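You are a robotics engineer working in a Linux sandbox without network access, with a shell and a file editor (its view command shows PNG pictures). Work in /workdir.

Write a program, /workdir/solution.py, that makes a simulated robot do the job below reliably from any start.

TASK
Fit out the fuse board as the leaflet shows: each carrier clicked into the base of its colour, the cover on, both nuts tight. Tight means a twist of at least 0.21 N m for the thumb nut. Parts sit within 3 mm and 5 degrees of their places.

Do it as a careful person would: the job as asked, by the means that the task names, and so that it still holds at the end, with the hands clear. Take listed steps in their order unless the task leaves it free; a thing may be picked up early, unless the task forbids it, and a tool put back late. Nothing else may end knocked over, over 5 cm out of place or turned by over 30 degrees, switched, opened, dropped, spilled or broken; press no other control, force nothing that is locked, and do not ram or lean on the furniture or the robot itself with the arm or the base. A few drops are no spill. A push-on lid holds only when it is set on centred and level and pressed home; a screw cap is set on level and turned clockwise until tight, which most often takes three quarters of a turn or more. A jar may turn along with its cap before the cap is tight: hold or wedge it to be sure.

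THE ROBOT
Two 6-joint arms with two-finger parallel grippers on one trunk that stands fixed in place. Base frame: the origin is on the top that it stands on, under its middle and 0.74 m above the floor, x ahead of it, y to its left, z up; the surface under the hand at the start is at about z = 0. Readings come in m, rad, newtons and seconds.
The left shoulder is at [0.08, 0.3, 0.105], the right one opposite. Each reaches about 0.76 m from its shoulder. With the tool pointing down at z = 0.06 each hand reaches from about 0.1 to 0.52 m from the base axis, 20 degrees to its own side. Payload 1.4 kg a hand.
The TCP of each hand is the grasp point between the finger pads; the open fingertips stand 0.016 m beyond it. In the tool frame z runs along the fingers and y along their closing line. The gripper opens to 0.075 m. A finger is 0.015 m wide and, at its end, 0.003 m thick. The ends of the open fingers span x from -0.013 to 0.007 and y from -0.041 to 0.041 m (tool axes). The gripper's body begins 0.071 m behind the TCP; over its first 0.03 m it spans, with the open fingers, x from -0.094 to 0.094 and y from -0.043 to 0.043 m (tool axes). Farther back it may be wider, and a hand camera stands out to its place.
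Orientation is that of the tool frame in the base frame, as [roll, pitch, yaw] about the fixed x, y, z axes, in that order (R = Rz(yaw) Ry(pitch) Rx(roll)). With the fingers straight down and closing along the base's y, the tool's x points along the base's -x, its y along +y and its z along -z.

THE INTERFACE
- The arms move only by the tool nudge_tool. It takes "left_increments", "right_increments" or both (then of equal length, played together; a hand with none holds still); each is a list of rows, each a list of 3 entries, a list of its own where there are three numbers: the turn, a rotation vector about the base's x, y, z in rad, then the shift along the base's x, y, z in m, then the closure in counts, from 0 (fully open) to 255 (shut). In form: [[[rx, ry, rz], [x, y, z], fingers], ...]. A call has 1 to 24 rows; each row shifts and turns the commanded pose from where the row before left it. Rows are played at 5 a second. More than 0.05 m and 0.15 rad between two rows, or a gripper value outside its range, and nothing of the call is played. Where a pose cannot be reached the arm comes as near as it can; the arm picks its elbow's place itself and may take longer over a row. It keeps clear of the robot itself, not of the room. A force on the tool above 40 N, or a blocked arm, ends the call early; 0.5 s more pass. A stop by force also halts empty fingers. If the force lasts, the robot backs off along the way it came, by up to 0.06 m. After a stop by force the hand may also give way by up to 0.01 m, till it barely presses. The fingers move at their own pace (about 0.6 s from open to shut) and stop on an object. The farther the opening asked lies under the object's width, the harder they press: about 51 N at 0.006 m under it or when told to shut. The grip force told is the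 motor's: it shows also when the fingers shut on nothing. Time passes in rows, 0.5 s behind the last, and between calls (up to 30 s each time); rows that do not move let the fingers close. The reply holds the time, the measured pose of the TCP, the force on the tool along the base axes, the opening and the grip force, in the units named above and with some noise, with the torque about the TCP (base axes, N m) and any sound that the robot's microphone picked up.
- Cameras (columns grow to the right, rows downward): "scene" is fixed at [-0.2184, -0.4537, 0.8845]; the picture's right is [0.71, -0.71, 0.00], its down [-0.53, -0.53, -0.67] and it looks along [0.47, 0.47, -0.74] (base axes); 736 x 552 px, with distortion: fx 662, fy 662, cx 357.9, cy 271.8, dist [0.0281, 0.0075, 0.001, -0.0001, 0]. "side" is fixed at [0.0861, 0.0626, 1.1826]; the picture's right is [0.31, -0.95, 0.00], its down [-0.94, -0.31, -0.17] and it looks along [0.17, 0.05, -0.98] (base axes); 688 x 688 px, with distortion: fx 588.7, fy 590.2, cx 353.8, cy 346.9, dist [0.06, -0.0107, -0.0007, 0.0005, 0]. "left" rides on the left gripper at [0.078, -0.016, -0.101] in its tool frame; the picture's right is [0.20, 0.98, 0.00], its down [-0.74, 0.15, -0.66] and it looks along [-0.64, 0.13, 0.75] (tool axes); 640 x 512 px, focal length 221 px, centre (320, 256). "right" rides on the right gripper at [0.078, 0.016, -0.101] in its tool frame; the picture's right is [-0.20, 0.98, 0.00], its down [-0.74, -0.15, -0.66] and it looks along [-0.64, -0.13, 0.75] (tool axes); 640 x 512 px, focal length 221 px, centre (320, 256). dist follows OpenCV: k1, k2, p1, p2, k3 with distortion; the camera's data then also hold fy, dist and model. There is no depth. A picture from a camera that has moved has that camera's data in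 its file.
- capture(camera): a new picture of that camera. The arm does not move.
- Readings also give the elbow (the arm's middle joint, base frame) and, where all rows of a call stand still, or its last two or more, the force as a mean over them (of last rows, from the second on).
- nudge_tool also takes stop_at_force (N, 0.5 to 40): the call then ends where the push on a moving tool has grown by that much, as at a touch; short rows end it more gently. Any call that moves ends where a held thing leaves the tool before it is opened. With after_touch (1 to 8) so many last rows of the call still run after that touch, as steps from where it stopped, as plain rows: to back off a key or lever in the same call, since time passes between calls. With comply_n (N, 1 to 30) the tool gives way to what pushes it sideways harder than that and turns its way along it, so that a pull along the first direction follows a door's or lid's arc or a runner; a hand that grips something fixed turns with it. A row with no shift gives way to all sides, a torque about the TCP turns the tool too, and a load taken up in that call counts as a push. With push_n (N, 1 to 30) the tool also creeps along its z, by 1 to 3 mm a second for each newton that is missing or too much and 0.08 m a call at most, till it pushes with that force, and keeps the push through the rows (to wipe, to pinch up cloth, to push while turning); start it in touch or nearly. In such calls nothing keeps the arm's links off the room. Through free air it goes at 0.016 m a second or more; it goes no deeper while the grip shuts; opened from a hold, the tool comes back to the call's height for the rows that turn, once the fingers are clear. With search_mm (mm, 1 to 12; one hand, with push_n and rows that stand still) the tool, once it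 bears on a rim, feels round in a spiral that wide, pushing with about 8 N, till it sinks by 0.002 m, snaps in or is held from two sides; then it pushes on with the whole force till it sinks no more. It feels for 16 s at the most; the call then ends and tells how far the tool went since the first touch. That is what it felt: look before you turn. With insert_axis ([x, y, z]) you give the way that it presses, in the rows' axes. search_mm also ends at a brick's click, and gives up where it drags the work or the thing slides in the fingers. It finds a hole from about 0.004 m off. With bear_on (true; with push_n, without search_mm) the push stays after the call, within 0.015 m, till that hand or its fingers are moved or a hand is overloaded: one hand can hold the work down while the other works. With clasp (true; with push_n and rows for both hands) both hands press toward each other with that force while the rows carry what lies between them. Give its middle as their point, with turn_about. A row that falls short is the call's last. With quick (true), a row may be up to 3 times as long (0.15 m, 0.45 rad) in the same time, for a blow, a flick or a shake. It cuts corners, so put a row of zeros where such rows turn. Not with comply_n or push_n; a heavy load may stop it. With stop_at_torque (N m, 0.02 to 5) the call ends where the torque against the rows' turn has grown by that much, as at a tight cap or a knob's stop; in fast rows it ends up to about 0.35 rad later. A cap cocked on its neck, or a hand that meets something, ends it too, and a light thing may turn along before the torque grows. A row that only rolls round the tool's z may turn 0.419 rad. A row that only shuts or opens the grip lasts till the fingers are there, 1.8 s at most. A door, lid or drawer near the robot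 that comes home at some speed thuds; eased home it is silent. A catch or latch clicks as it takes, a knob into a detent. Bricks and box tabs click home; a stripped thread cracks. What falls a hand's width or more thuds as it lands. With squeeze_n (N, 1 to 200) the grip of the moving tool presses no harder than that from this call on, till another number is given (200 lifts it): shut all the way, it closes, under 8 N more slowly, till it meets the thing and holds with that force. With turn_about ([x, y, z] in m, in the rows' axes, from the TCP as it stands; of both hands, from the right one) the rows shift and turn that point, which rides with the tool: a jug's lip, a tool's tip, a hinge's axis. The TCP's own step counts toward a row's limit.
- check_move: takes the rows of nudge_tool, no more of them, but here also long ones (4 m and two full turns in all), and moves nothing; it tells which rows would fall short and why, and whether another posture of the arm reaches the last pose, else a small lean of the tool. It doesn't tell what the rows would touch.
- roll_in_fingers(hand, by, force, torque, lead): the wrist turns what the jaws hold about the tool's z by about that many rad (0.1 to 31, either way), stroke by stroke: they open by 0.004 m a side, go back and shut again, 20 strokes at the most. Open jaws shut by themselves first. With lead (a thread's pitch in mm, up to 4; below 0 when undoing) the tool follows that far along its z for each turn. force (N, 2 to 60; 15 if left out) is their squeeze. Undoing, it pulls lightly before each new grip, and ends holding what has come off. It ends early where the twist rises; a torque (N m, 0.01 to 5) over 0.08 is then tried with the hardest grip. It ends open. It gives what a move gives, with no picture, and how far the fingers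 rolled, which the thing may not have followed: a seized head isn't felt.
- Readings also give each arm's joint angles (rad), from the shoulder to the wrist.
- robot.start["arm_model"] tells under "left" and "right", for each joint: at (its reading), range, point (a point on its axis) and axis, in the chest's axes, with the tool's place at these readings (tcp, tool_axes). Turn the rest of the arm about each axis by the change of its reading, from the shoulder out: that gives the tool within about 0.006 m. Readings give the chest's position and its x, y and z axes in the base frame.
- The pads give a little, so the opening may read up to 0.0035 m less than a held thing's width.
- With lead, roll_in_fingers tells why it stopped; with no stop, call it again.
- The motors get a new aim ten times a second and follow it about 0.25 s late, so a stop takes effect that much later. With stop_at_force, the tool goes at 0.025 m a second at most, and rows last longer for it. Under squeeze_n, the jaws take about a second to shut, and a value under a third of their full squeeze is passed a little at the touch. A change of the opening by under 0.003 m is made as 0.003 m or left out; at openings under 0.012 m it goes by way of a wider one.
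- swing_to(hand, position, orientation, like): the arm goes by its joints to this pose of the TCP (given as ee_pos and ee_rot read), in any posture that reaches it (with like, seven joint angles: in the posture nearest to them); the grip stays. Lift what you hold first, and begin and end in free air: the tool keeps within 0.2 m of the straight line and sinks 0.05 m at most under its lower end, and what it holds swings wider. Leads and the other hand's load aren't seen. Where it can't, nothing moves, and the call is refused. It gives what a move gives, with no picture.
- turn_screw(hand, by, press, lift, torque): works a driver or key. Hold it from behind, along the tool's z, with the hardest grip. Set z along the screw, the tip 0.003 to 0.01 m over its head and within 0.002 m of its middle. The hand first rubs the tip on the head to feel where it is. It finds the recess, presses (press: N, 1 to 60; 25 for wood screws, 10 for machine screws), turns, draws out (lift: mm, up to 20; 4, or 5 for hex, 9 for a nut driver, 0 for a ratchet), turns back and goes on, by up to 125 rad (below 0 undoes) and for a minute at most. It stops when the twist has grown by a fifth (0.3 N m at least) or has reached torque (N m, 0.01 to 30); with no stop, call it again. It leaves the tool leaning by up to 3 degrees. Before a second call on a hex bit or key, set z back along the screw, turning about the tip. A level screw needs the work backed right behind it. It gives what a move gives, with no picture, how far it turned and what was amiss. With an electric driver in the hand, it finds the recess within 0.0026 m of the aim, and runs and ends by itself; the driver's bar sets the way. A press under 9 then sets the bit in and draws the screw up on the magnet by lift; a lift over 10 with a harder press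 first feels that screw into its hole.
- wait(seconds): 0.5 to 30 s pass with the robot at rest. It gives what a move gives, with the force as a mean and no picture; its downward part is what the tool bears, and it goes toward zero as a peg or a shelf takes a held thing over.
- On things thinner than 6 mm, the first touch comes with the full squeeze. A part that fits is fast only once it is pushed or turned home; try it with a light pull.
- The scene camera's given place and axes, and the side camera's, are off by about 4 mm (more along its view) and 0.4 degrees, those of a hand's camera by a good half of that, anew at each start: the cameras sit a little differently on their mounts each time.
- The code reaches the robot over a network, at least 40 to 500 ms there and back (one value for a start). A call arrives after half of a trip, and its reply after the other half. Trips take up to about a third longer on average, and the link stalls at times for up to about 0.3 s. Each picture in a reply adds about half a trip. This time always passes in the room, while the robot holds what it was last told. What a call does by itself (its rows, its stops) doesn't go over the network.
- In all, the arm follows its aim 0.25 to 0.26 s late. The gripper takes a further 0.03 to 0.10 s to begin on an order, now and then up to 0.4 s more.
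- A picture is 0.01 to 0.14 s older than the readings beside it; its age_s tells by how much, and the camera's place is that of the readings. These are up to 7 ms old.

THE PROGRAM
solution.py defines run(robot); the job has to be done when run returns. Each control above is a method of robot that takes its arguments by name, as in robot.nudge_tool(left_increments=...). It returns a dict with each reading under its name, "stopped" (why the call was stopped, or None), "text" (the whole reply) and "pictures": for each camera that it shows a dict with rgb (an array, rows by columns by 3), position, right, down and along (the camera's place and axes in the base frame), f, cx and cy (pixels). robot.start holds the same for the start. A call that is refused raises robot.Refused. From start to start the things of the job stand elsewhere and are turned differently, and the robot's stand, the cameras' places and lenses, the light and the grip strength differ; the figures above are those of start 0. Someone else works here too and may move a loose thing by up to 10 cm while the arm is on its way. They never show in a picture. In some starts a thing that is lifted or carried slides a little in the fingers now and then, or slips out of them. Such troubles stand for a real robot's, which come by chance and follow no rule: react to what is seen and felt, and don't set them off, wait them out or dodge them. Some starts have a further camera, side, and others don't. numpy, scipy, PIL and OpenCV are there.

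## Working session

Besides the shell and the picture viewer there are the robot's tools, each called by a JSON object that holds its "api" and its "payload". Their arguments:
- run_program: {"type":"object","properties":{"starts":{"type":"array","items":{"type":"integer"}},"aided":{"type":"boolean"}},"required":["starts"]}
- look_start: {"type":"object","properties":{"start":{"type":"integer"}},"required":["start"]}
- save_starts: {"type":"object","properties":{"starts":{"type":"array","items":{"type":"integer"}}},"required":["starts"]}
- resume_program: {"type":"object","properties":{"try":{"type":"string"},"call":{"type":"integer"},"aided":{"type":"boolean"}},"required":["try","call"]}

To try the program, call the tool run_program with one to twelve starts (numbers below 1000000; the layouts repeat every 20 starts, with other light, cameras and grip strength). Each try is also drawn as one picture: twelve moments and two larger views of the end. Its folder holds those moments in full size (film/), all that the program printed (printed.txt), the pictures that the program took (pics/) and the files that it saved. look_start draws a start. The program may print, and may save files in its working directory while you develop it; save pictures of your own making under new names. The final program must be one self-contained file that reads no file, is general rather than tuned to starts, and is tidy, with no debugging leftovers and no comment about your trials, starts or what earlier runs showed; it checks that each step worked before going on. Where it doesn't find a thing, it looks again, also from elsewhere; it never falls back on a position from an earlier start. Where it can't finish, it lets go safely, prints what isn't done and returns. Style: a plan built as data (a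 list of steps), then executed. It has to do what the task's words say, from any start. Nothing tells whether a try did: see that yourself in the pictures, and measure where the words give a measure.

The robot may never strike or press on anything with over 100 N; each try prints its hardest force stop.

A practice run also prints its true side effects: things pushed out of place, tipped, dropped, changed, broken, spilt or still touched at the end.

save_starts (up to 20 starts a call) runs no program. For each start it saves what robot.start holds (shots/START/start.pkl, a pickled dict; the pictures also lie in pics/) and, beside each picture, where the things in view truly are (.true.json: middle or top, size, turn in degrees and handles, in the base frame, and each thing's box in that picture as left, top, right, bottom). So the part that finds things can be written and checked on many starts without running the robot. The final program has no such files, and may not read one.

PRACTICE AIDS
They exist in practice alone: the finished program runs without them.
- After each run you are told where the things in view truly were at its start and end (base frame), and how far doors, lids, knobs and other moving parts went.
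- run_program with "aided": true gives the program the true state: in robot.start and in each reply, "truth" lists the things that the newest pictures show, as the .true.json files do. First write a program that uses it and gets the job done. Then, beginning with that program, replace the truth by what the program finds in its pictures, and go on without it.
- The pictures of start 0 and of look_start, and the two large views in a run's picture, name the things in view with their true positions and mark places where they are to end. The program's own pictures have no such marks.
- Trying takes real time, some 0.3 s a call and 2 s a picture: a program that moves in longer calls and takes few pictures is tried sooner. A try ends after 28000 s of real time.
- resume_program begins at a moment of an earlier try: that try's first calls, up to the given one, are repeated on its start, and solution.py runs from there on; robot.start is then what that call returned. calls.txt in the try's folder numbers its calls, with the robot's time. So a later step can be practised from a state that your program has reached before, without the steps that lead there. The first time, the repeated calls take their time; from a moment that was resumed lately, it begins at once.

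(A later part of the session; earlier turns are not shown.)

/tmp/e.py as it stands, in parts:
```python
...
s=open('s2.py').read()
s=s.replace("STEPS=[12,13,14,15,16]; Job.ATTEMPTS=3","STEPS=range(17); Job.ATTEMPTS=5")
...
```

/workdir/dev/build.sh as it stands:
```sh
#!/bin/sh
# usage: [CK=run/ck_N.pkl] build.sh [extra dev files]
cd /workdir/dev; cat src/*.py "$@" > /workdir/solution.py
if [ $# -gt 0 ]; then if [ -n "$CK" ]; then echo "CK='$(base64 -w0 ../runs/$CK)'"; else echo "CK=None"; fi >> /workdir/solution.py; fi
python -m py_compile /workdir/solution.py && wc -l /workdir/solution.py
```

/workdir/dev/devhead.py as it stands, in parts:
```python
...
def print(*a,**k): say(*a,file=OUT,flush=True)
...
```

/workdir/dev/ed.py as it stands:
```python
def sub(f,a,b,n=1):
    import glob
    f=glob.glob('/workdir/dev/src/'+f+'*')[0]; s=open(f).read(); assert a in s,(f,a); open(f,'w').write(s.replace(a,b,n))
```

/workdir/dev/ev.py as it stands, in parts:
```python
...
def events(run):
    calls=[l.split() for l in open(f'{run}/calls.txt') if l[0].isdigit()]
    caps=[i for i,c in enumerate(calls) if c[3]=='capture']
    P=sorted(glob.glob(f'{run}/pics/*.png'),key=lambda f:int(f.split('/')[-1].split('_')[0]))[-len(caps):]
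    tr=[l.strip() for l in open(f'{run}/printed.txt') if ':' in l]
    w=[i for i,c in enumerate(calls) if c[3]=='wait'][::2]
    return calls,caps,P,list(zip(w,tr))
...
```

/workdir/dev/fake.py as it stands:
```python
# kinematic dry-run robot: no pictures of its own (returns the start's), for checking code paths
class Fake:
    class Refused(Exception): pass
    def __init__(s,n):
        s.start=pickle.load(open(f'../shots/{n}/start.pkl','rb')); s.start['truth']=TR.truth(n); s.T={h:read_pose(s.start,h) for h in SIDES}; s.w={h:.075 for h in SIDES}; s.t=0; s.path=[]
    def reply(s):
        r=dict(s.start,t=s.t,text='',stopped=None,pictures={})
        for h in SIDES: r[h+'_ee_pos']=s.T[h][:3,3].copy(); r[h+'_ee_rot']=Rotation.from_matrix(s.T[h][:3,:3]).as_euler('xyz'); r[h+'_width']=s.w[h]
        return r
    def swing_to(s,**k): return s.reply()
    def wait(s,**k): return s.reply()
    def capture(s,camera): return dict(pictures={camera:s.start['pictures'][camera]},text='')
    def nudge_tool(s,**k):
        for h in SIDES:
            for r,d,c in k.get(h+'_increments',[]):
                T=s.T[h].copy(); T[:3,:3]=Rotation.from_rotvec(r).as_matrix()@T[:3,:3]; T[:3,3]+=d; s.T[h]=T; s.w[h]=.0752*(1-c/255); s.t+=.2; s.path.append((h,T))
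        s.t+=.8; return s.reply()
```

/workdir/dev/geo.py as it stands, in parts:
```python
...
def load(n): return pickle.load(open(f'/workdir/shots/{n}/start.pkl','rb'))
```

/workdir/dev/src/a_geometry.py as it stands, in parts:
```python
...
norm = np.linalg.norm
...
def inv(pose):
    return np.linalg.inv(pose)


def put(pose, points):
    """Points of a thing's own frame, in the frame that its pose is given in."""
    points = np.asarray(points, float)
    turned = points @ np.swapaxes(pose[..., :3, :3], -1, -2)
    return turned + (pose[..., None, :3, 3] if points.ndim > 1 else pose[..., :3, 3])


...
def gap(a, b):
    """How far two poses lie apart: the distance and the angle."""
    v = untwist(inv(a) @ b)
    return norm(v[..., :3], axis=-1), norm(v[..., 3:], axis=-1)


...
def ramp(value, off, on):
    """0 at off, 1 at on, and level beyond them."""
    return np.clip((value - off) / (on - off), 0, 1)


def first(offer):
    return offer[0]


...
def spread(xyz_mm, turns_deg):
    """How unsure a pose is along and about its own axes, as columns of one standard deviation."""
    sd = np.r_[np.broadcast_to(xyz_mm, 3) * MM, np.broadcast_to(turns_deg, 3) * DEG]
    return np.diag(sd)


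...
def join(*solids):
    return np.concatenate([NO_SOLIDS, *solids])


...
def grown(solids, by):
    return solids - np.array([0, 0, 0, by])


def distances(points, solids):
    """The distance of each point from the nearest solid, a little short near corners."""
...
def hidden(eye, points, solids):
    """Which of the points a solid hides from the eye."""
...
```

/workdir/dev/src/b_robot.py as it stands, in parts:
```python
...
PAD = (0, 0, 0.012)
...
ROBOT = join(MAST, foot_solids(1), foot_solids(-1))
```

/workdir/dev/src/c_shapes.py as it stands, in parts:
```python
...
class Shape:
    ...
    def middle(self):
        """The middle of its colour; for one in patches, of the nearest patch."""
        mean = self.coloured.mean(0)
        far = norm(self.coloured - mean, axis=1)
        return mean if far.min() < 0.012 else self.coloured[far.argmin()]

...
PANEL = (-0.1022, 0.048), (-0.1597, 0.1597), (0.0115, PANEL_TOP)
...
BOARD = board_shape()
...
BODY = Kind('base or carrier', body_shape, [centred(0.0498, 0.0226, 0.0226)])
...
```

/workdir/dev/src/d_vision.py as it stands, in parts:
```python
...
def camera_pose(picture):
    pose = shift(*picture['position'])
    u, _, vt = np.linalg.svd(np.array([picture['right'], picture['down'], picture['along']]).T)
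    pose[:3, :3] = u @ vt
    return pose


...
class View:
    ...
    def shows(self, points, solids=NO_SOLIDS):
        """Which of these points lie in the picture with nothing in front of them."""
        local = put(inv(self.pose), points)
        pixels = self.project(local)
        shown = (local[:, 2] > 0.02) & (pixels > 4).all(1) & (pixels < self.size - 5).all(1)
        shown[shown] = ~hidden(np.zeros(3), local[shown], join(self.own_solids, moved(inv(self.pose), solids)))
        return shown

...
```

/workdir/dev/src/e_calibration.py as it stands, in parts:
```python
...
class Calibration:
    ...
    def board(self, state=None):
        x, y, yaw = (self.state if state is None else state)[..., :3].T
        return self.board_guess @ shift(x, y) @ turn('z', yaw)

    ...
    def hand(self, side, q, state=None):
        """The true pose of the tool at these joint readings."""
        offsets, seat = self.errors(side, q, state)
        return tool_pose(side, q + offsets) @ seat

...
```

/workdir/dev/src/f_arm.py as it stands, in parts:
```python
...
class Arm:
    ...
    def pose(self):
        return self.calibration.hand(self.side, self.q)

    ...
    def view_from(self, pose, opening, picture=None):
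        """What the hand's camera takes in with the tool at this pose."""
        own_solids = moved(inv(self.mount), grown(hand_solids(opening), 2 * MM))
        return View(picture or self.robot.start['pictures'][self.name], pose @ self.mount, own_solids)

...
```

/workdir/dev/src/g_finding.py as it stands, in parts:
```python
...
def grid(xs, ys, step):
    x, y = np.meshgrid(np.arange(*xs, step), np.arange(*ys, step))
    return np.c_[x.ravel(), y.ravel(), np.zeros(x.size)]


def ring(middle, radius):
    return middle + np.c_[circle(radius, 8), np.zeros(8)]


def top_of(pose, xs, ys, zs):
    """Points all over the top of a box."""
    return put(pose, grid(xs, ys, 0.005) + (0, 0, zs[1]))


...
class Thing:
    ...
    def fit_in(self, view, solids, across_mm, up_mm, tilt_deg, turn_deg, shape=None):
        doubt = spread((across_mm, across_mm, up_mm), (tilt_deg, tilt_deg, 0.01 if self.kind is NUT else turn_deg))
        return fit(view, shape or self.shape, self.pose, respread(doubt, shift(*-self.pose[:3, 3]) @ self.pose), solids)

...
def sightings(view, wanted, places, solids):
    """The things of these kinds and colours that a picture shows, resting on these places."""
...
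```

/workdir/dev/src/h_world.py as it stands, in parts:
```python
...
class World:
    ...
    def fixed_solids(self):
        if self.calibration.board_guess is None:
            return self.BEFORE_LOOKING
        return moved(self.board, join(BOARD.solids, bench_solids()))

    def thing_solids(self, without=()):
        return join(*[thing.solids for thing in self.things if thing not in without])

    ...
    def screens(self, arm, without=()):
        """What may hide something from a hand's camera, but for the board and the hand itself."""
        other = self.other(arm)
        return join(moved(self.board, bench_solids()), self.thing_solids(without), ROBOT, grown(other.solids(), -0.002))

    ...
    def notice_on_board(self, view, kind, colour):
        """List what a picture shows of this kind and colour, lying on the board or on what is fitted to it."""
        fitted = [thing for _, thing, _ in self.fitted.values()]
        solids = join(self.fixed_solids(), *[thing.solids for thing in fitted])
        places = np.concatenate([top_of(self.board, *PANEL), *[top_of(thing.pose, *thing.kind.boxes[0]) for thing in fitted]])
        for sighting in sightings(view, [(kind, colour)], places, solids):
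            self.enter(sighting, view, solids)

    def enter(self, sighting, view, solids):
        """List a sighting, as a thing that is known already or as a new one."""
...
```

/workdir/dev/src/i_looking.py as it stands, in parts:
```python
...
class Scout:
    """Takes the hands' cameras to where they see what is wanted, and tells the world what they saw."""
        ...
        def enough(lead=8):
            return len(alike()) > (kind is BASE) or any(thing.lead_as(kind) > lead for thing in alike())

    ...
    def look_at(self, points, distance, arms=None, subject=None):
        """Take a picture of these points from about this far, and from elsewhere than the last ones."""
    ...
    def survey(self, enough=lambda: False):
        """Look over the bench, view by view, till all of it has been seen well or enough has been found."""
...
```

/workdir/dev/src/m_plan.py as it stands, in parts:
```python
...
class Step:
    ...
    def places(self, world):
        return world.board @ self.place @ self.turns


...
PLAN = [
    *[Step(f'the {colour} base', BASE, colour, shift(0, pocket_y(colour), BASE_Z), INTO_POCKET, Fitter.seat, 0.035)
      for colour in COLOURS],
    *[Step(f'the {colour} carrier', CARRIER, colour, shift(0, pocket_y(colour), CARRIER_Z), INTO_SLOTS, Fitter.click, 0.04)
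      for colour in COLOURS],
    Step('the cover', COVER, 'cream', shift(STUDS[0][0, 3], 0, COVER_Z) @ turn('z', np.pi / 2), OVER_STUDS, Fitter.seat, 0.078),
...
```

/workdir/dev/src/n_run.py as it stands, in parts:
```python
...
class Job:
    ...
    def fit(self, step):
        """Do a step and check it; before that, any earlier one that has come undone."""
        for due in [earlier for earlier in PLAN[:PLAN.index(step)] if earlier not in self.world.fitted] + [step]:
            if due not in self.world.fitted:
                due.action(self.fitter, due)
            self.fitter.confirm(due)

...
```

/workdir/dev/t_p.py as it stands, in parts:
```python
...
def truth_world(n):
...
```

```bash
cd /workdir/dev; grep -A28 "== the black carrier" ../runs/040_start242/out.txt | sed -n 7,26p | cut -c1-260; grep -h "meet the robot" ../runs/0[34]*/out.txt | grep -o "short by [0-9.]* m and [0-9.]*" | sort | uniq -c; grep -c "meet the robot" ../runs/0[34]*/out.txt | grep -v ":0"; sed -n 150,245p src/j_planning.py
```

```text
  pick black carrier [ 0.161 -0.283  0.011] re-30:0.13
  loca 549#129 bf0 s0.78 c1.00 n148 [ 0.1584 -0.2835  0.0134] rrier [0.173, -0.276, 0.011] y-157.0 t90
   [551 1208s] right hand out of reach, approached as far as the arm can: row 4 (row 4: the arm would meet the robot's body; short by 0.006 m and 0.0 rad)
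   [553 1210s] right hand out of reach, approached as far as the arm can: row 1 (row 1: the arm would meet the robot's body; short by 0.007 m and 0.0 rad)
   [555 1212s] right hand out of reach, approached as far as the arm can: row 1 (row 1: the arm would meet the robot's body; short by 0.007 m and 0.0 rad)
  meas 559#130 bf0 74/78/78 hold [-2.68  0.2   4.74 -0.16  0.28  0.23] w47.1 rel [-263.3 -231.2   44.5] rrier [0.175, -0.276, 0.042] y175.0 t91
  meas 562#131 bf1 83/82/82 hold [-2.92  0.11  5.2   0.08  0.34  0.06] w46.9 rel [-244.9   87.1   48.4] rrier [0.192, 0.032, 0.047] y48.0 t90
  pick black carrier [0.192 0.037 0.011] le12:0.92
  loca 572#133 bf1 s0.93 c0.96 n140 [0.1926 0.0378 0.012 ] rrier [0.192, 0.036, 0.011] y128.0 t90
  meas 578#134 bf1 95/95/96 hold [ 0.37 -0.21 -1.3  -0.24 -0.33  0.09] w47.1 rel [-245.9   92.    38.8] rrier [0.192, 0.036, 0.037] y-54.0 t90
  meas 581#135 bf1 93/92/92 hold [ 0.23 -0.19 -1.08 -0.3  -0.42 -0.04] w47.1 rel [-74.1 196.4 134.4] rrier [0.362, 0.15, 0.13] y113.0 t57
  loca 585#136 bf1 s0.65 c0.86 n96 [0.3612 0.1349 0.1337] rrier [0.362, 0.151, 0.129] y113.0 t57
  loca 587#137 bf1 s0.74 c0.89 n136 [0.3652 0.136  0.1328] rrier [0.363, 0.151, 0.129] y113.0 t57
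  meas 595#138 bf1 68/68/68 hold [ 0.72  0.06  0.83 -0.23  0.04  0.23] w21.1 rel [-75.4 197.3 132.4] rrier [0.363, 0.152, 0.13] y113.0 t57
== the black carrier t=1290 call 595 cpu 432
  meas 600#139 bf1 85/84/85 hold [ 1.13  0.46  0.01 -0.33 -0.89 -0.4 ] w21.1 rel [ -1.4 -58.8 110.8] rrier [0.433, -0.109, 0.103] y90.0 t1
  meas 604#140 bf1 82/83/83 hold [ 0.47  0.22  1.26 -0.21 -0.3  -0.23] w21.1 rel [  1.5 -60.1  83.7] rrier [0.435, -0.109, 0.076] y90.0 t8
  offs 1.2 4.7 0.2
  offs 1.2 4.7 0.2
   [609 1320s] heard: snap
      4 short by 0.004 m and 0.0
      1 short by 0.004 m and 0.017
      4 short by 0.005 m and 0.0
      2 short by 0.005 m and 0.017
      4 short by 0.006 m and 0.0
      1 short by 0.006 m and 0.017
      3 short by 0.007 m and 0.0
      1 short by 0.008 m and 0.0
      1 short by 0.008 m and 0.017
      3 short by 0.009 m and 0.017
      2 short by 0.01 m and 0.0
      1 short by 0.017 m and 0.122
      1 short by 0.132 m and 0.14
      1 short by 0.149 m and 0.716
../runs/034_start202/out.txt:5
../runs/034_start204/out.txt:1
../runs/034_start205/out.txt:1
../runs/037_start242/out.txt:12
../runs/037_start245/out.txt:1
../runs/038_start0/out.txt:3
../runs/039_start0/out.txt:1
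../runs/040_start242/out.txt:3
../runs/040_start261/out.txt:2
        """The best place in the air for one hand to take the thing from the other."""
        opening, coming = taken.width + 0.022, way_in(taken.tool, taken.up)
        leaving = given.tool @ shift(z=-np.array([0, 0.015, 0.03, 0.05]))
        apart = min(clearance(put_balls(poses, hand_balls(arm.side, round(width / MM))),
                              moved(tool, join(hand_solids(other_width), wrist_solids(-arm.side)))).min()
                    for arm, poses, width, tool, other_width in ((taker, coming, opening, given.tool, given.width),
                                                                 (giver, leaving, given.width, taken.tool, taken.width)))
        best, random, count = (0, None), np.random.default_rng(0), 3000
        if apart < 0.003:
            return best
        spots = along(random.uniform((0.2, -0.15, 0.07), (0.42, 0.15, 0.25), (count, 3)))
        yaw, pitch, roll = random.uniform((-40, -30, -60), (130, 80, 60), (count, 3)).T * DEG
        poses = spots @ tool_down(-taker.side * yaw, pitch) @ turn('x', roll) @ inv(taken.tool)
        slacks = np.minimum(slack(joints_for(giver.side, poses @ given.tool)), slack(joints_for(taker.side, poses @ taken.tool)))
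        for pose in poses[np.argsort(poses[:, 2, 3] - np.minimum(slacks, 0.3) - poses[:, 0, 3] / 2)[:24]]:
            (giving, reach), (taking, reach_too) = self.reach(giver, pose @ leaving), self.reach(taker, pose @ coming)
            ease = min(reach, reach_too, apart / self.SPARE_ROOM)
            for arm, q, other, other_q in ((giver, giving, taker, taking[0]), (taker, taking, giver, giving[0])):
                if ease > best[0] + 0.05:
                    solids = join(self.world.scenery(arm, [self.thing]), other.solids(other_q)[:3])
                    ease = min(ease, ramp(self.world.room(arm, q, solids, opening).min(), 0.015, 0.035))
            if ease > best[0] + 0.05:
                best = ease, HandOver(pose, taker, taken, opening)
        return best

    def best_pick(self, pose, onward, leans=(0,)):
        """The easiest way to take the thing from this pose and to go on with it."""
        ways, offers = [(grip, lean) for grip in self.grips if pose[2, :3] @ grip.up > 0.6 for lean in leans], []
        paths = pose @ way_in(np.array([grip.leaning(lean) for grip, lean in ways]), [grip.up for grip, _ in ways])
        for arm in self.world.arms:
            aloof = 0.3 + 0.7 * ramp(clearance(put_balls(paths[:, 0], hand_balls(arm.side, 40)), ROBOT), 0.01, 0.038)
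            for (grip, lean), path, q, reach, apart in zip(ways, paths, *self.reach(arm, paths), aloof):
                tried = sum(who is arm and np.less(gap(tool, path[0]), (0.04, 0.25)).all() for who, tool in self.mishaps)
                liking = (0.5 ** tried * apart * (1 - 0.2 * abs(grip.pitch - 15 * DEG) - 2 * abs(lean))
                          * ramp(grip.depth, 0.005, 0.012))
                offers.append((reach, liking, arm, grip, lean, q))
        best = Pick(0)
        for reach, liking, arm, grip, lean, q in sorted(offers, key=lambda offer: -offer[0] * offer[1]):
            needed = (best.ease + 0.04) / liking
            if reach > needed and (onward != self.onward or grip.final or grip.passes_on):
                space, opening = self.opening_for(arm, q, grip)
                if space > needed:
                    rest, _ = onward(arm, grip)
                    if rest > needed:
                        best = Pick(liking * min(reach, space, rest), arm, grip, lean, opening)
        return best

    def spots(self):
        """Free places on the bench where the thing could lie, and a bound on how easy it is to go on from each."""
        thing, world, count = self.thing, self.world, 1200
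        rests = QUARTER_TURNS if thing.is_block else np.eye(4)[None]
        rests = shift(z=-put(rests, thing.kind.points)[..., 2].min(1)) @ rests
        x, y, yaw = world.random.uniform((0.12, -0.45, -np.pi), (0.42, 0.45, np.pi), (count, 3)).T
        poses = shift(x, y) @ turn('z', yaw) @ rests[np.arange(count) % len(rests)]
        solids = join(world.scenery(world.arms[0], [thing]), foot_solids(1))
        free = distances(put(poses, thing.kind.points[::4]), solids).min(1)
        poses, bound = poses[free > 0.015], ramp(free, 0, 0.04)[free > 0.015]
        if self.step:
            reach = np.zeros(len(poses))
            for arm, grip in itertools.product(world.arms, self.grips[::2]):
                if grip.final and self.onward(arm, grip)[0] > self.LEAST or grip.passes_on and abs(grip.pitch) < 0.3 and any(
                        self.final_ease(world.other(arm), other.pitch) > self.LEAST for other in self.grips if other.final):
                    slacks = slack(joints_for(arm.side, poses @ along(0.03 * grip.up) @ grip.tool)) / 0.3
                    reach = np.maximum(reach, np.minimum(slacks, 1 if grip.final else 0.8) * (poses[:, 2, :3] @ grip.up > 0.6))
            bound = np.minimum(bound, reach)
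        on_blades = (poses[:, 2, 2] > 0.7) & (thing.kind is CARRIER)
        return poses, np.where(on_blades, 0.3, 1) * bound * (1 - 0.5 * norm(poses[:, :2, 3] - (0.28, world.board[1, 3] / 2), axis=1))

    def ease_from_spot(self, k):
        return self.best_pick(self.spots[0][k], self.onward).ease if self.step else 1

    def laying(self, arm, grip):
        """The best place for an arm to lay the thing down from this grip, and how easy that is."""
        (poses, bound), best, tool = self.spots, (0, None), grip.tool
        q, reach = self.reach(arm, way_down(poses @ tool, 0.04))
        bound = np.minimum(bound, reach) * ((poses @ tool)[:, 2, 2] < -0.45)
        for k in np.argsort(-bound)[:12]:
            if bound[k] > best[0] + 0.15:
                ease = min(bound[k], self.space(arm, q[k], grip.width + 0.012))
                if ease > best[0] + 0.15:
                    best = max(best, (min(ease, self.ease_from_spot(k)), poses[k]), key=first)
        return best

    def rather(self, ease_by_laying, ease):
        """Whether the way by a place on the bench is worth its while."""
        return ease_by_laying > ease + 0.2 or ease < self.LEAST

    def pick(self):
        """The best way for the thing; with no step, the best way to lay it elsewhere."""
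        best = self.best_pick(self.thing.pose, self.onward) if self.step else Pick(0)
        if best.ease < self.GOOD:
            other = self.best_pick(self.thing.pose, self.laying, (0,) if self.thing.kind is COVER else (0, -10 * DEG, 10 * DEG))
            if self.rather(other.ease, best.ease):
                return other
        return best
```

```bash
cd /workdir/dev; cat > z1.py <<'E'
exec(open('t_p.py').read())
import inspect as I
ims=[]
for n in (2,15,0):
  W=truth_world(n); S=Scout(W); W.things=[]
  for rep in range(2):
    got=[]
    def bring(arm,q): got.append((arm,q))
    S.bring=bring; S.look=lambda arm:None; S.park=lambda arm:None
    for a in W.arms: a.grip=lambda *a,**k:None; a.reply={**a.reply,a.name+'_width':0.004}
    S.survey()
    P=grid((0.02,0.7),(-0.72,0.72),0.01)+(0,0,0.02); cov=np.zeros(len(P))
    for arm,q in got:
        v=arm.view_from(W.calibration.hand(arm.side,q),0.004); s=v.pose[:3,3]-P; far=norm(s,axis=1)
        cov+=v.shows(P,join(W.screens(arm),W.fixed_solids()))*v.shows(P+(0,0,.03))*ramp(far,.55,.3)*ramp(s[:,2]/far,.45,.75)
    k=norm(P[:,:2]-(.173,-.276),axis=1).argmin(); print(n,len(got),cov[k].round(2))
    im=cv2.applyColorMap(np.uint8(np.clip(cov/2,0,1)*255).reshape(144,-1),cv2.COLORMAP_VIRIDIS); im[(distances(P,join(W.fixed_solids(),ROBOT))<=0).reshape(144,-1)]=255
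    ims.append(cv2.resize(im,None,fx=4,fy=4,interpolation=0)[::-1])
cv2.imwrite('/tmp/c.png',np.hstack(ims))
E
python z1.py; cat lib.py; grep -n "^def posture" -A8 src/*.py; grep -n "^ROBOT\|^MAST\|^def foot_solids" -A4 src/b_robot.py
```

```text
2 20 1.62
2 20 0.19
15 20 1.44
15 20 1.02
0 20 0.68
0 20 1.19
import glob,pickle,time,sys,os
for _f in sorted(glob.glob('/workdir/dev/src/*.py')): exec(compile(open(_f).read(),_f,'exec'))
from mont import mont
import truth as TR
np.set_printoptions(precision=4,suppress=True,linewidth=170)
def read_pose(r,h):
    T=shift(*r[h+'_ee_pos']); T[:3,:3]=Rotation.from_euler('xyz',r[h+'_ee_rot']).as_matrix(); return T
def tw(v): return np.r_[v[:3]*1e3,np.degrees(v[3:])].round(2)
def overlay(view,items,sc=2,crop=None,gamma=1,solids=None):
    im=cv2.resize((255*(np.clip(view.rgb[...,::-1],0,255)/255)**gamma).astype(np.uint8),None,fx=sc,fy=sc,interpolation=cv2.INTER_CUBIC)
    for shape,pose,col in items:
        t=trace(view,shape,pose,NO_SOLIDS if solids is None else solids,step=3/sc*1.5)
        for p in t.pixels: cv2.circle(im,tuple(np.round(((p+.5)*sc-.5)*16).astype(int)),10,col,-1,cv2.LINE_AA,4)
    if crop is not None:
        c,r=crop; c=np.clip(np.round(np.array(c)*sc).astype(int),0,None); r=(np.broadcast_to(r,2)*sc).astype(int); im=np.pad(im,((r[1],r[1]),(r[0],r[0]),(0,0)))[c[1]:c[1]+2*r[1],c[0]:c[0]+2*r[0]]
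    return im
src/b_robot.py:57:def posture(side, swing, reach, height, pitch):
src/b_robot.py-58-    """Joint angles that hold the tool in the arm's own plane; a swing above zero is toward the other arm."""
src/b_robot.py-59-    foot = shift(SHOULDER[0], side * SHOULDER[1]) @ turn('z', -side * swing)
src/b_robot.py-60-    return joints_for(side, foot @ shift(reach, 0, height) @ tool_down(0, pitch))
src/b_robot.py-61-
src/b_robot.py-62-
src/b_robot.py-63-def slack(q):
src/b_robot.py-64-    """How far the joints are from their nearest limit, the stretched elbow counting less; below zero if out of reach."""
src/b_robot.py-65-    return np.nan_to_num(np.minimum((q - LOWEST) * (1, 1, 0.4, 1, 1, 1), HIGHEST - q).min(-1), nan=-9)
138:def foot_solids(side, plate=0.012):
139-    return moved(shift(SHOULDER[0], side * SHOULDER[1]),
140-                 join(box((-0.04, 0.04), (-0.10, 0.10), (0, plate)), box((-0.045, 0.05), (-0.048, 0.048), (0, 0.15))))
141-
142-
--
144:MAST = join(box(*centred(0.11, 0.11), (0, 0.07)),
145-            moved(shift(z=0.05) @ turn('y', -17 * DEG), box(*centred(0.06, 0.06), (0, 1.2))))
146:ROBOT = join(MAST, foot_solids(1), foot_solids(-1))
```

View /tmp/c.png

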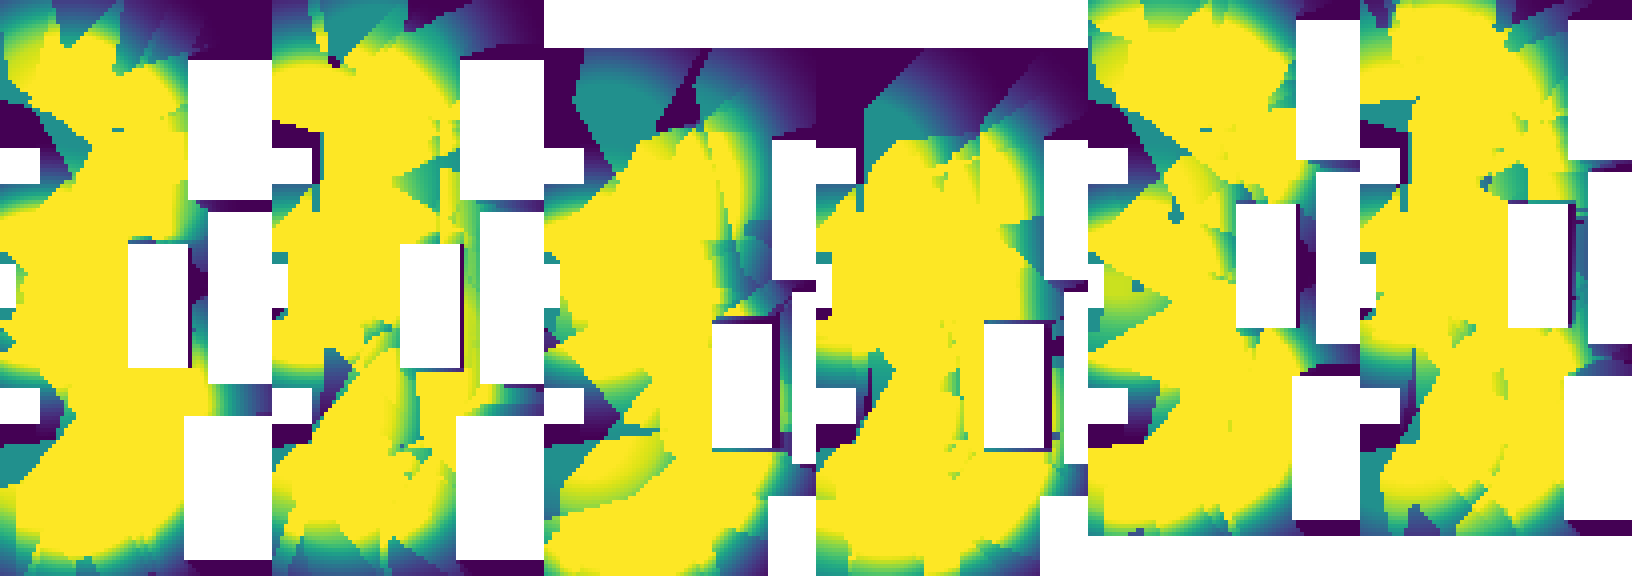

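```bash
cd /workdir/dev; cp -r src src_041; python - <<'E'
from ed import sub
sub('f_','[path[-1], self.q])))[0] > 0.008:','[path[-1], self.q])))[0] > 0.014:')
sub('k_','''            if gap(arm.pose, goal)[0] > 0.006:
''','''            if gap(arm.pose, goal)[0] > 0.006 and distances(put(arm.pose, PAD), grown(thing.solids, -0.002)) > 0:
''')
sub('h_','self.things, self.eyes, self.lost_at, self.fitted = [], [], [], {}','self.things, self.eyes, self.lost_at, self.fitted = [], [], {}, {}')
sub('h_','''                    self.things.remove(thing)

    def lose(self, thing):
        """Strike out a thing that is gone, and note where to look for it first."""
        if thing in self.things:
            self.things.remove(thing)
        self.lost_at = [thing.middle * (1, 1, 0) + (0, 0, 0.03)] * 3
''','''                    self.lose(thing)

    def lose(self, thing):
        """Strike out a thing that is gone, and note where to look first for one of its colour."""
        if thing in self.things:
            self.things.remove(thing)
        place = thing.middle[:2]
        earlier = [other for other in self.lost_at.get(thing.colour, []) if norm(other - place) > 0.04]
        self.lost_at[thing.colour] = [place] + earlier[:2]
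''')
sub('i_','''        while self.world.lost_at and not enough():
            with contextlib.suppress(Trouble):
                self.look_at(ring(self.world.lost_at.pop(), 0.06), 0.24)
''','''        for x, y in 3 * self.world.lost_at.get(colour, []) + self.BY_THE_FEET:
            if not enough():
                with contextlib.suppress(Trouble):
                    self.look_at(ring((x, y, 0.03), 0.06), 0.24)
''')
sub('i_','''and tells the world what they saw."""
''','''and tells the world what they saw."""
    BY_THE_FEET = [(x, side * y) for side in (1, -1) for x, y in ((0.18, 0.3), (0.15, 0.41))]
''')
sub('h_','''        for sighting in sightings(view, [(kind, colour)], places, solids):
            self.enter(sighting, view, solids)
''','''        bare = [thing.middle for thing in fitted
                if thing.colour == colour and thing.fit_in(view, BOARD_X, 2, 2, 1, 1).support > 0.6]
        for sighting in sightings(view, [(kind, colour)], places, solids):
            if not hidden(view.pose[:3, 3], np.reshape(bare, (-1, 3)), grown(sighting.solids, 0.004)).any():
                self.enter(sighting, view, solids)
'''.replace('BOARD_X','self.fixed_solids()'))
E
grep -n "lost_at" src/*.py *.py | grep -v "^src_\|solution_041" | cut -c1-160; grep -n "^def distances" -A12 src/a_geometry.py; grep -n "^def hidden" -A14 src/a_geometry.py; grep -n "^def grown" -A5 src/a_geometry.py; grep -n "^def circle" -A5 src/*.py;  grep -n "^class Kind" -A45 src/c_shapes.py; grep -n "^NUT\b\|^CARRIER\b\|^BASE\b\|^COVER\b" -A2 src/c_shapes.py; ./build.sh
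```

```text
src/h_world.py:15:        self.things, self.eyes, self.lost_at, self.fitted = [], [], {}, {}
src/h_world.py:119:        earlier = [other for other in self.lost_at.get(thing.colour, []) if norm(other - place) > 0.04]
src/h_world.py:120:        self.lost_at[thing.colour] = [place] + earlier[:2]
src/i_looking.py:104:        for x, y in 3 * self.world.lost_at.get(colour, []) + self.BY_THE_FEET:
146:def distances(points, solids):
147-    """The distance of each point from the nearest solid, a little short near corners."""
148-    if not len(solids):
149-        return np.full(points.shape[:-1], np.inf)
150-    planes = np.swapaxes(solids, 0, 1).reshape(-1, 4)
151-    beyond = points @ planes[:, :3].T + planes[:, 3]
152-    return beyond.reshape(points.shape[:-1] + (6, -1)).max(-2).min(-1)
153-
154-
155-def clearance(balls, solids):
156-    """How near a set of balls (x, y, z, radius) comes to the solids."""
157-    return (distances(balls[..., :3], solids) - balls[..., 3]).min(-1)
158-
160:def hidden(eye, points, solids):
161-    """Which of the points a solid hides from the eye."""
162-    outside = solids[..., :3] @ eye + solids[..., 3]
163-    rate = np.einsum('spk,nk->nsp', solids[..., :3], points - eye) + 1e-12
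164-    crossing = -outside / rate
165-    enters = np.where(rate < 0, crossing, 0).max(2, initial=0)
166-    leaves = np.where(rate > 0, crossing, 1).min(2, initial=1)
167-    return (enters < leaves).any(1)
168-
169-
170-def skin(xs, ys, zs, step):
171-    """Points on the faces of a box, at most a step apart."""
172-    ticks = [np.linspace(low, high, int(np.ceil((high - low) / step)) + 1) for low, high in (xs, ys, zs)]
173-    grid = np.stack(np.meshgrid(*ticks, indexing='ij'), -1)
174-    outer = np.ones(grid.shape[:3], bool)
142:def grown(solids, by):
143-    return solids - np.array([0, 0, 0, by])
144-
145-
146-def distances(points, solids):
147-    """The distance of each point from the nearest solid, a little short near corners."""
src/c_shapes.py:49:def circle(radius, sides=16):
src/c_shapes.py-50-    angles = np.arange(sides) * 2 * np.pi / sides
src/c_shapes.py-51-    return radius * np.c_[np.cos(angles), np.sin(angles)]
src/c_shapes.py-52-
src/c_shapes.py-53-
src/c_shapes.py-54-def marking(outline, z):
212:class Kind:
213-    """A kind of thing: its shape, the boxes that hold it, and the marks that tell it and its top from others."""
214-    name: str
215-    shape: callable
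216-    boxes: list
217-    marks: Shape = None
218-
219-    def __post_init__(self):
220-        self.shape = functools.cache(self.shape)
221-        self.solids = join(*[box(*bounds) for bounds in self.boxes])
222-        self.points = np.concatenate([skin(*bounds, max(0.012, bounds[0][1] / 8)) for bounds in self.boxes])
223-
224-    def balls(self, pose):
225-        return np.c_[put(pose, self.points), np.zeros(len(self.points))]
226-
227-
228-BASE = Kind('base', base_shape, [centred(*BASE_SIZE)], slots() + slots() + lettering((-0.002, 0.002), BASE_SIZE[2] / 2))
229-CARRIER = Kind('carrier', carrier_shape, [centred(*CARRIER_SIZE), ((-0.0153, 0.0153), (-0.005, 0.005), (-0.0255, 0))],
230-               blades() + lettering(np.linspace(-0.014, 0.014, 6), CARRIER_SIZE[2] / 2))
231-BODY = Kind('base or carrier', body_shape, [centred(0.0498, 0.0226, 0.0226)])
232-NUT = Kind('nut', nut_shape, [centred(1.8 * NUT_RADIUS, 1.8 * NUT_RADIUS, NUT_HEIGHT)])
233-COVER = Kind('cover', cover_shape, [HOOD, HANDLE])
234-HOLDER = Kind('holder', holder_shape, [centred(0.14, 0.15) + [(0, 0.02)]])
228:BASE = Kind('base', base_shape, [centred(*BASE_SIZE)], slots() + slots() + lettering((-0.002, 0.002), BASE_SIZE[2] / 2))
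229:CARRIER = Kind('carrier', carrier_shape, [centred(*CARRIER_SIZE), ((-0.0153, 0.0153), (-0.005, 0.005), (-0.0255, 0))],
230-               blades() + lettering(np.linspace(-0.014, 0.014, 6), CARRIER_SIZE[2] / 2))
231-BODY = Kind('base or carrier', body_shape, [centred(0.0498, 0.0226, 0.0226)])
232:NUT = Kind('nut', nut_shape, [centred(1.8 * NUT_RADIUS, 1.8 * NUT_RADIUS, NUT_HEIGHT)])
233:COVER = Kind('cover', cover_shape, [HOOD, HANDLE])
234-HOLDER = Kind('holder', holder_shape, [centred(0.14, 0.15) + [(0, 0.02)]])
2317 /workdir/solution.py
```

```bash
cd /workdir/dev; cat > z2.py <<'E'
exec(open('t_p.py').read())
sys.path.insert(0,'.'); import ev as EV
run='/workdir/runs/042_start322'; calls,caps,PP,_=EV.events(run)
def world322():
    W=truth_world(2); 
    for st in PLAN[:10]:
        t=[t for t in W.things if t.loose and t.kind is st.kind and t.colour==st.colour][0]
        t.pose=st.places(W)[0]; t.loose=False; W.fitted[st]=(W.arms[0],t,st.place)
    W.things=[t for t in W.things if not(t.loose and t.colour=='black')]
    return W
def viewof(W,j):
    p=json.load(open(PP[j][:-3]+'json')); p['rgb']=cv2.imread(PP[j])[...,::-1]; a=W.arms['right' in PP[j].split('/')[-1]]
    v=a.view_from(np.eye(4),0.004,p); v.pose=camera_pose(p)
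    f=max((fit(v,BOARD,W.board,spread(m,d),W.thing_solids()) for m,d in((8,1.5),(12,2),(16,3))),key=lambda f:f.support)
    v.pose=W.board@inv(f.pose)@v.pose
    return v,f.support
for j in (145,146,147,148,176,177,178,205,206,232,233,257,258):
    W=world322(); v,s=viewof(W,j); fitted=[t for _,t,_ in W.fitted.values()]
    solids=join(W.fixed_solids(),*[t.solids for t in fitted]); places=np.concatenate([top_of(W.board,*PANEL),*[top_of(t.pose,*t.kind.boxes[0]) for t in fitted]])
    ss=sightings(v,[(BODY,'black')],places,solids); b=[t for t in fitted if t.colour=='black'][0]
    n0=len(W.things); W.notice_on_board(v,BODY,'black')
    print(j,round(s,2),[(t.pose[:3,3].round(3),round(t.fit_in(v,solids,2,2,1,1).support,2)) for t in ss],'base',round(b.fit_in(v,W.fixed_solids(),2,2,1,1).support,2),round(b.fit_in(v,join(W.fixed_solids(),W.thing_solids([b])),2,2,1,1).support,2),'entered',len(W.things)-n0)
W=world322(); S=Scout(W); S.look=lambda arm:None
for x,y in S.BY_THE_FEET:
    S.bring=lambda arm,q:print(x,y,arm.name,q.round(2),arm.view_from(W.calibration.hand(arm.side,q),.004).pose[:3,3].round(2))
    try: S.look_at(ring((x,y,.03),.06),.24)
    except Trouble as e: print(x,y,e)
E
python z2.py
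```

```text
145 0.69 [(array([ 0.429, -0.108,  0.052]), np.float64(0.69))] base 0.89 0.89 entered 0
146 0.84 [(array([ 0.417, -0.117,  0.067]), np.float64(0.69))] base 0.9 0.9 entered 0
147 0.83 [(array([ 0.423, -0.107,  0.052]), np.float64(0.74))] base 0.88 0.88 entered 0
148 0.89 [] base 0.95 0.95 entered 0
176 0.82 [(array([ 0.431, -0.108,  0.052]), np.float64(0.8))] base 0.92 0.92 entered 0
177 0.76 [(array([ 0.42 , -0.134,  0.067]), np.float64(0.74))] base 0.83 0.86 entered 0
178 0.76 [(array([ 0.438, -0.105,  0.067]), np.float64(0.79)), (array([ 0.345, -0.191,  0.052]), np.float64(0.66))] base 0.82 0.82 entered 1
205 0.71 [(array([ 0.439, -0.086,  0.052]), np.float64(0.66))] base 0.83 0.83 entered 1
206 0.81 [] base 0.88 0.88 entered 0
232 0.72 [] base 0.87 0.87 entered 0
233 0.79 [] base 0.88 0.88 entered 0
257 0.0 [] base 0.0 0.0 entered 0
258 0.71 [(array([ 0.432, -0.108,  0.052]), np.float64(0.67))] base 0.92 0.92 entered 0
0.18 0.3 left [ 0.06 -0.34  1.98  1.35  0.1   0.7 ] [0.16 0.36 0.24]
0.15 0.41 left [ 0.93 -0.52  2.08  1.3  -0.08  0.16] [0.09 0.35 0.23]
0.18 -0.3 right [-0.45 -0.49  2.05  1.36 -0.11 -0.29] [ 0.1  -0.33  0.23]
0.15 -0.41 right [-0.96 -0.36  1.97  1.3  -0.06 -0.49] [ 0.08 -0.4   0.24]
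```

```bash
cd /workdir/dev; python - <<'E'
from ed import sub
sub('h_','''        bare = [thing.middle for thing in fitted
                if thing.colour == colour and thing.fit_in(view, self.fixed_solids(), 2, 2, 1, 1).support > 0.6]
        for sighting in sightings(view, [(kind, colour)], places, solids):
            if not hidden(view.pose[:3, 3], np.reshape(bare, (-1, 3)), grown(sighting.solids, 0.004)).any():
                self.enter(sighting, view, solids)
''','''        in_plain_view = [thing.middle for thing in fitted
                         if thing.colour == colour and thing.fit_in(view, self.fixed_solids(), 2, 2, 1, 1).support > 0.78]
        for sighting in sightings(view, [(kind, colour)], places, solids):
            would_hide = hidden(view.pose[:3, 3], np.reshape(in_plain_view, (-1, 3)), grown(sighting.solids, 0.004)).any()
            if not would_hide and distances(sighting.middle, solids) > 0.003:
                self.enter(sighting, view, solids)
''')
E
python z2.py | head -13; python - <<'E'
import sys; sys.path.insert(0,'/workdir/dev')
from ev import *
for r in ('321','325','335','337','330','333','329'):
    calls,caps,P,ev=events('/workdir/runs/042_start'+r)
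    for i,t in ev: print(r,calls[i][:2],int(np.searchsorted(caps,i))-1,t,'|',' '.join(c[3][:3]+c[1][-5:] for c in calls[i-7:i]))
E
python ev.py /tmp/e1.png 325 335:0,1 337
```

```text
145 0.69 [(array([ 0.429, -0.108,  0.052]), np.float64(0.69))] base 0.89 0.89 entered 0
146 0.84 [(array([ 0.417, -0.117,  0.067]), np.float64(0.69))] base 0.9 0.9 entered 0
147 0.83 [(array([ 0.423, -0.107,  0.052]), np.float64(0.74))] base 0.88 0.88 entered 0
148 0.89 [] base 0.95 0.95 entered 0
176 0.82 [(array([ 0.431, -0.108,  0.052]), np.float64(0.8))] base 0.92 0.92 entered 0
177 0.76 [(array([ 0.42 , -0.134,  0.067]), np.float64(0.74))] base 0.83 0.86 entered 0
178 0.76 [(array([ 0.438, -0.105,  0.067]), np.float64(0.79)), (array([ 0.345, -0.191,  0.052]), np.float64(0.66))] base 0.82 0.82 entered 1
205 0.71 [(array([ 0.439, -0.086,  0.052]), np.float64(0.66))] base 0.83 0.83 entered 1
206 0.81 [] base 0.88 0.88 entered 0
232 0.72 [] base 0.87 0.87 entered 0
233 0.79 [] base 0.88 0.88 entered 0
257 0.0 [] base 0.0 0.0 entered 0
258 0.71 [(array([ 0.432, -0.108,  0.052]), np.float64(0.67))] base 0.92 0.92 entered 0
321 ['253', '621.9'] 77 the blue base: the blue base is not where it was | nud602.8 cap603.2 nud606.9 nud611.3 nud615.1 nud616.5 cap616.9
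325 ['108', '253.3'] 34 the white base: the left hand was stopped | nud239.2 nud240.9 nud242.4 nud244.1 cap244.2 nud248.9 nud252.2
335 ['162', '341.7'] 46 the green base: the right hand was stopped | nud333.1 cap333.2 nud334.6 nud336.4 nud337.3 nud338.8 nud340.6
335 ['178', '373.2'] 49 the green base: the right hand was stopped | nud365.3 cap365.4 nud366.9 nud367.7 nud369.5 nud370.5 nud372.0
335 ['255', '538.0'] 66 the blue base: the blue base is not where it was | nud527.5 nud530.8 nud531.8 cap531.9 nud534.6 nud536.3 cap536.4
335 ['803', '1587.4'] 185 the left nut: the nut is not seen in the hand | nud570.1 nud580.9 swi581.7 nud582.6 nud584.4 nud585.8 cap585.9
335 ['807', '1591.2'] 186 the left nut: the nut is not seen in the hand | nud584.4 nud585.8 cap585.9 wai587.4 wai588.5 nud589.6 cap589.7
335 ['889', '1735.4'] 199 the left nut: it does not go in | swi727.3 nud728.1 nud730.0 nud731.7 cap731.8 nud733.5 nud734.3
337 ['230', '501.3'] 60 the black base: the right hand was stopped | nud491.9 nud493.5 cap493.7 nud495.2 nud497.2 nud498.3 nud500.1
337 ['711', '1471.2'] 160 the left nut: the right hand was stopped | cap457.7 nud459.1 nud461.0 nud463.0 nud464.8 cap465.0 nud469.9
330 ['215', '513.4'] 59 the black base: the black base is not seen in the hand | nud502.8 nud504.9 cap505.3 nud507.2 nud509.6 nud510.7 cap511.1
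330 ['225', '530.2'] 61 the black base: the black base is not seen in the hand | nud518.9 nud520.8 nud522.6 cap522.9 nud526.3 nud527.4 cap527.8
330 ['233', '543.4'] 63 the black base: the black base is not seen in the hand | wai531.5 nud533.6 nud535.8 cap536.3 nud539.4 nud540.5 cap541.0
333 ['386', '781.9'] 97 the white carrier: the white carrier is not seen in the hand | nud765.3 nud766.9 cap767.1 nud773.0 nud778.4 nud779.7 cap779.8
333 ['390', '786.6'] 98 the white carrier: the white carrier is not seen in the hand | nud778.4 nud779.7 cap779.8 wai781.9 wai783.0 nud784.6 cap784.8
333 ['394', '791.5'] 99 the white carrier: the white carrier is not seen in the hand | wai783.0 nud784.6 cap784.8 wai786.6 wai787.8 nud789.5 cap789.6
333 ['603', '1224.7'] 142 the black carrier: the black carrier is not seen in the hand | nud216.2 nud217.0 nud218.7 nud219.5 nud221.1 nud222.7 cap222.8
329 ['100', '242.6'] 34 the white base: the white base is not where it was | nud229.3 nud233.4 nud234.4 cap234.5 nud239.3 nud240.7 cap240.9
325 0 ['108', '253.3'] the white base: the left hand was stopped 34
335 0 ['162', '341.7'] the green base: the right hand was stopped 46
335 1 ['178', '373.2'] the green base: the right hand was stopped 49
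337 0 ['230', '501.3'] the black base: the right hand was stopped 60
337 1 ['711', '1471.2'] the left nut: the right hand was stopped 160
```

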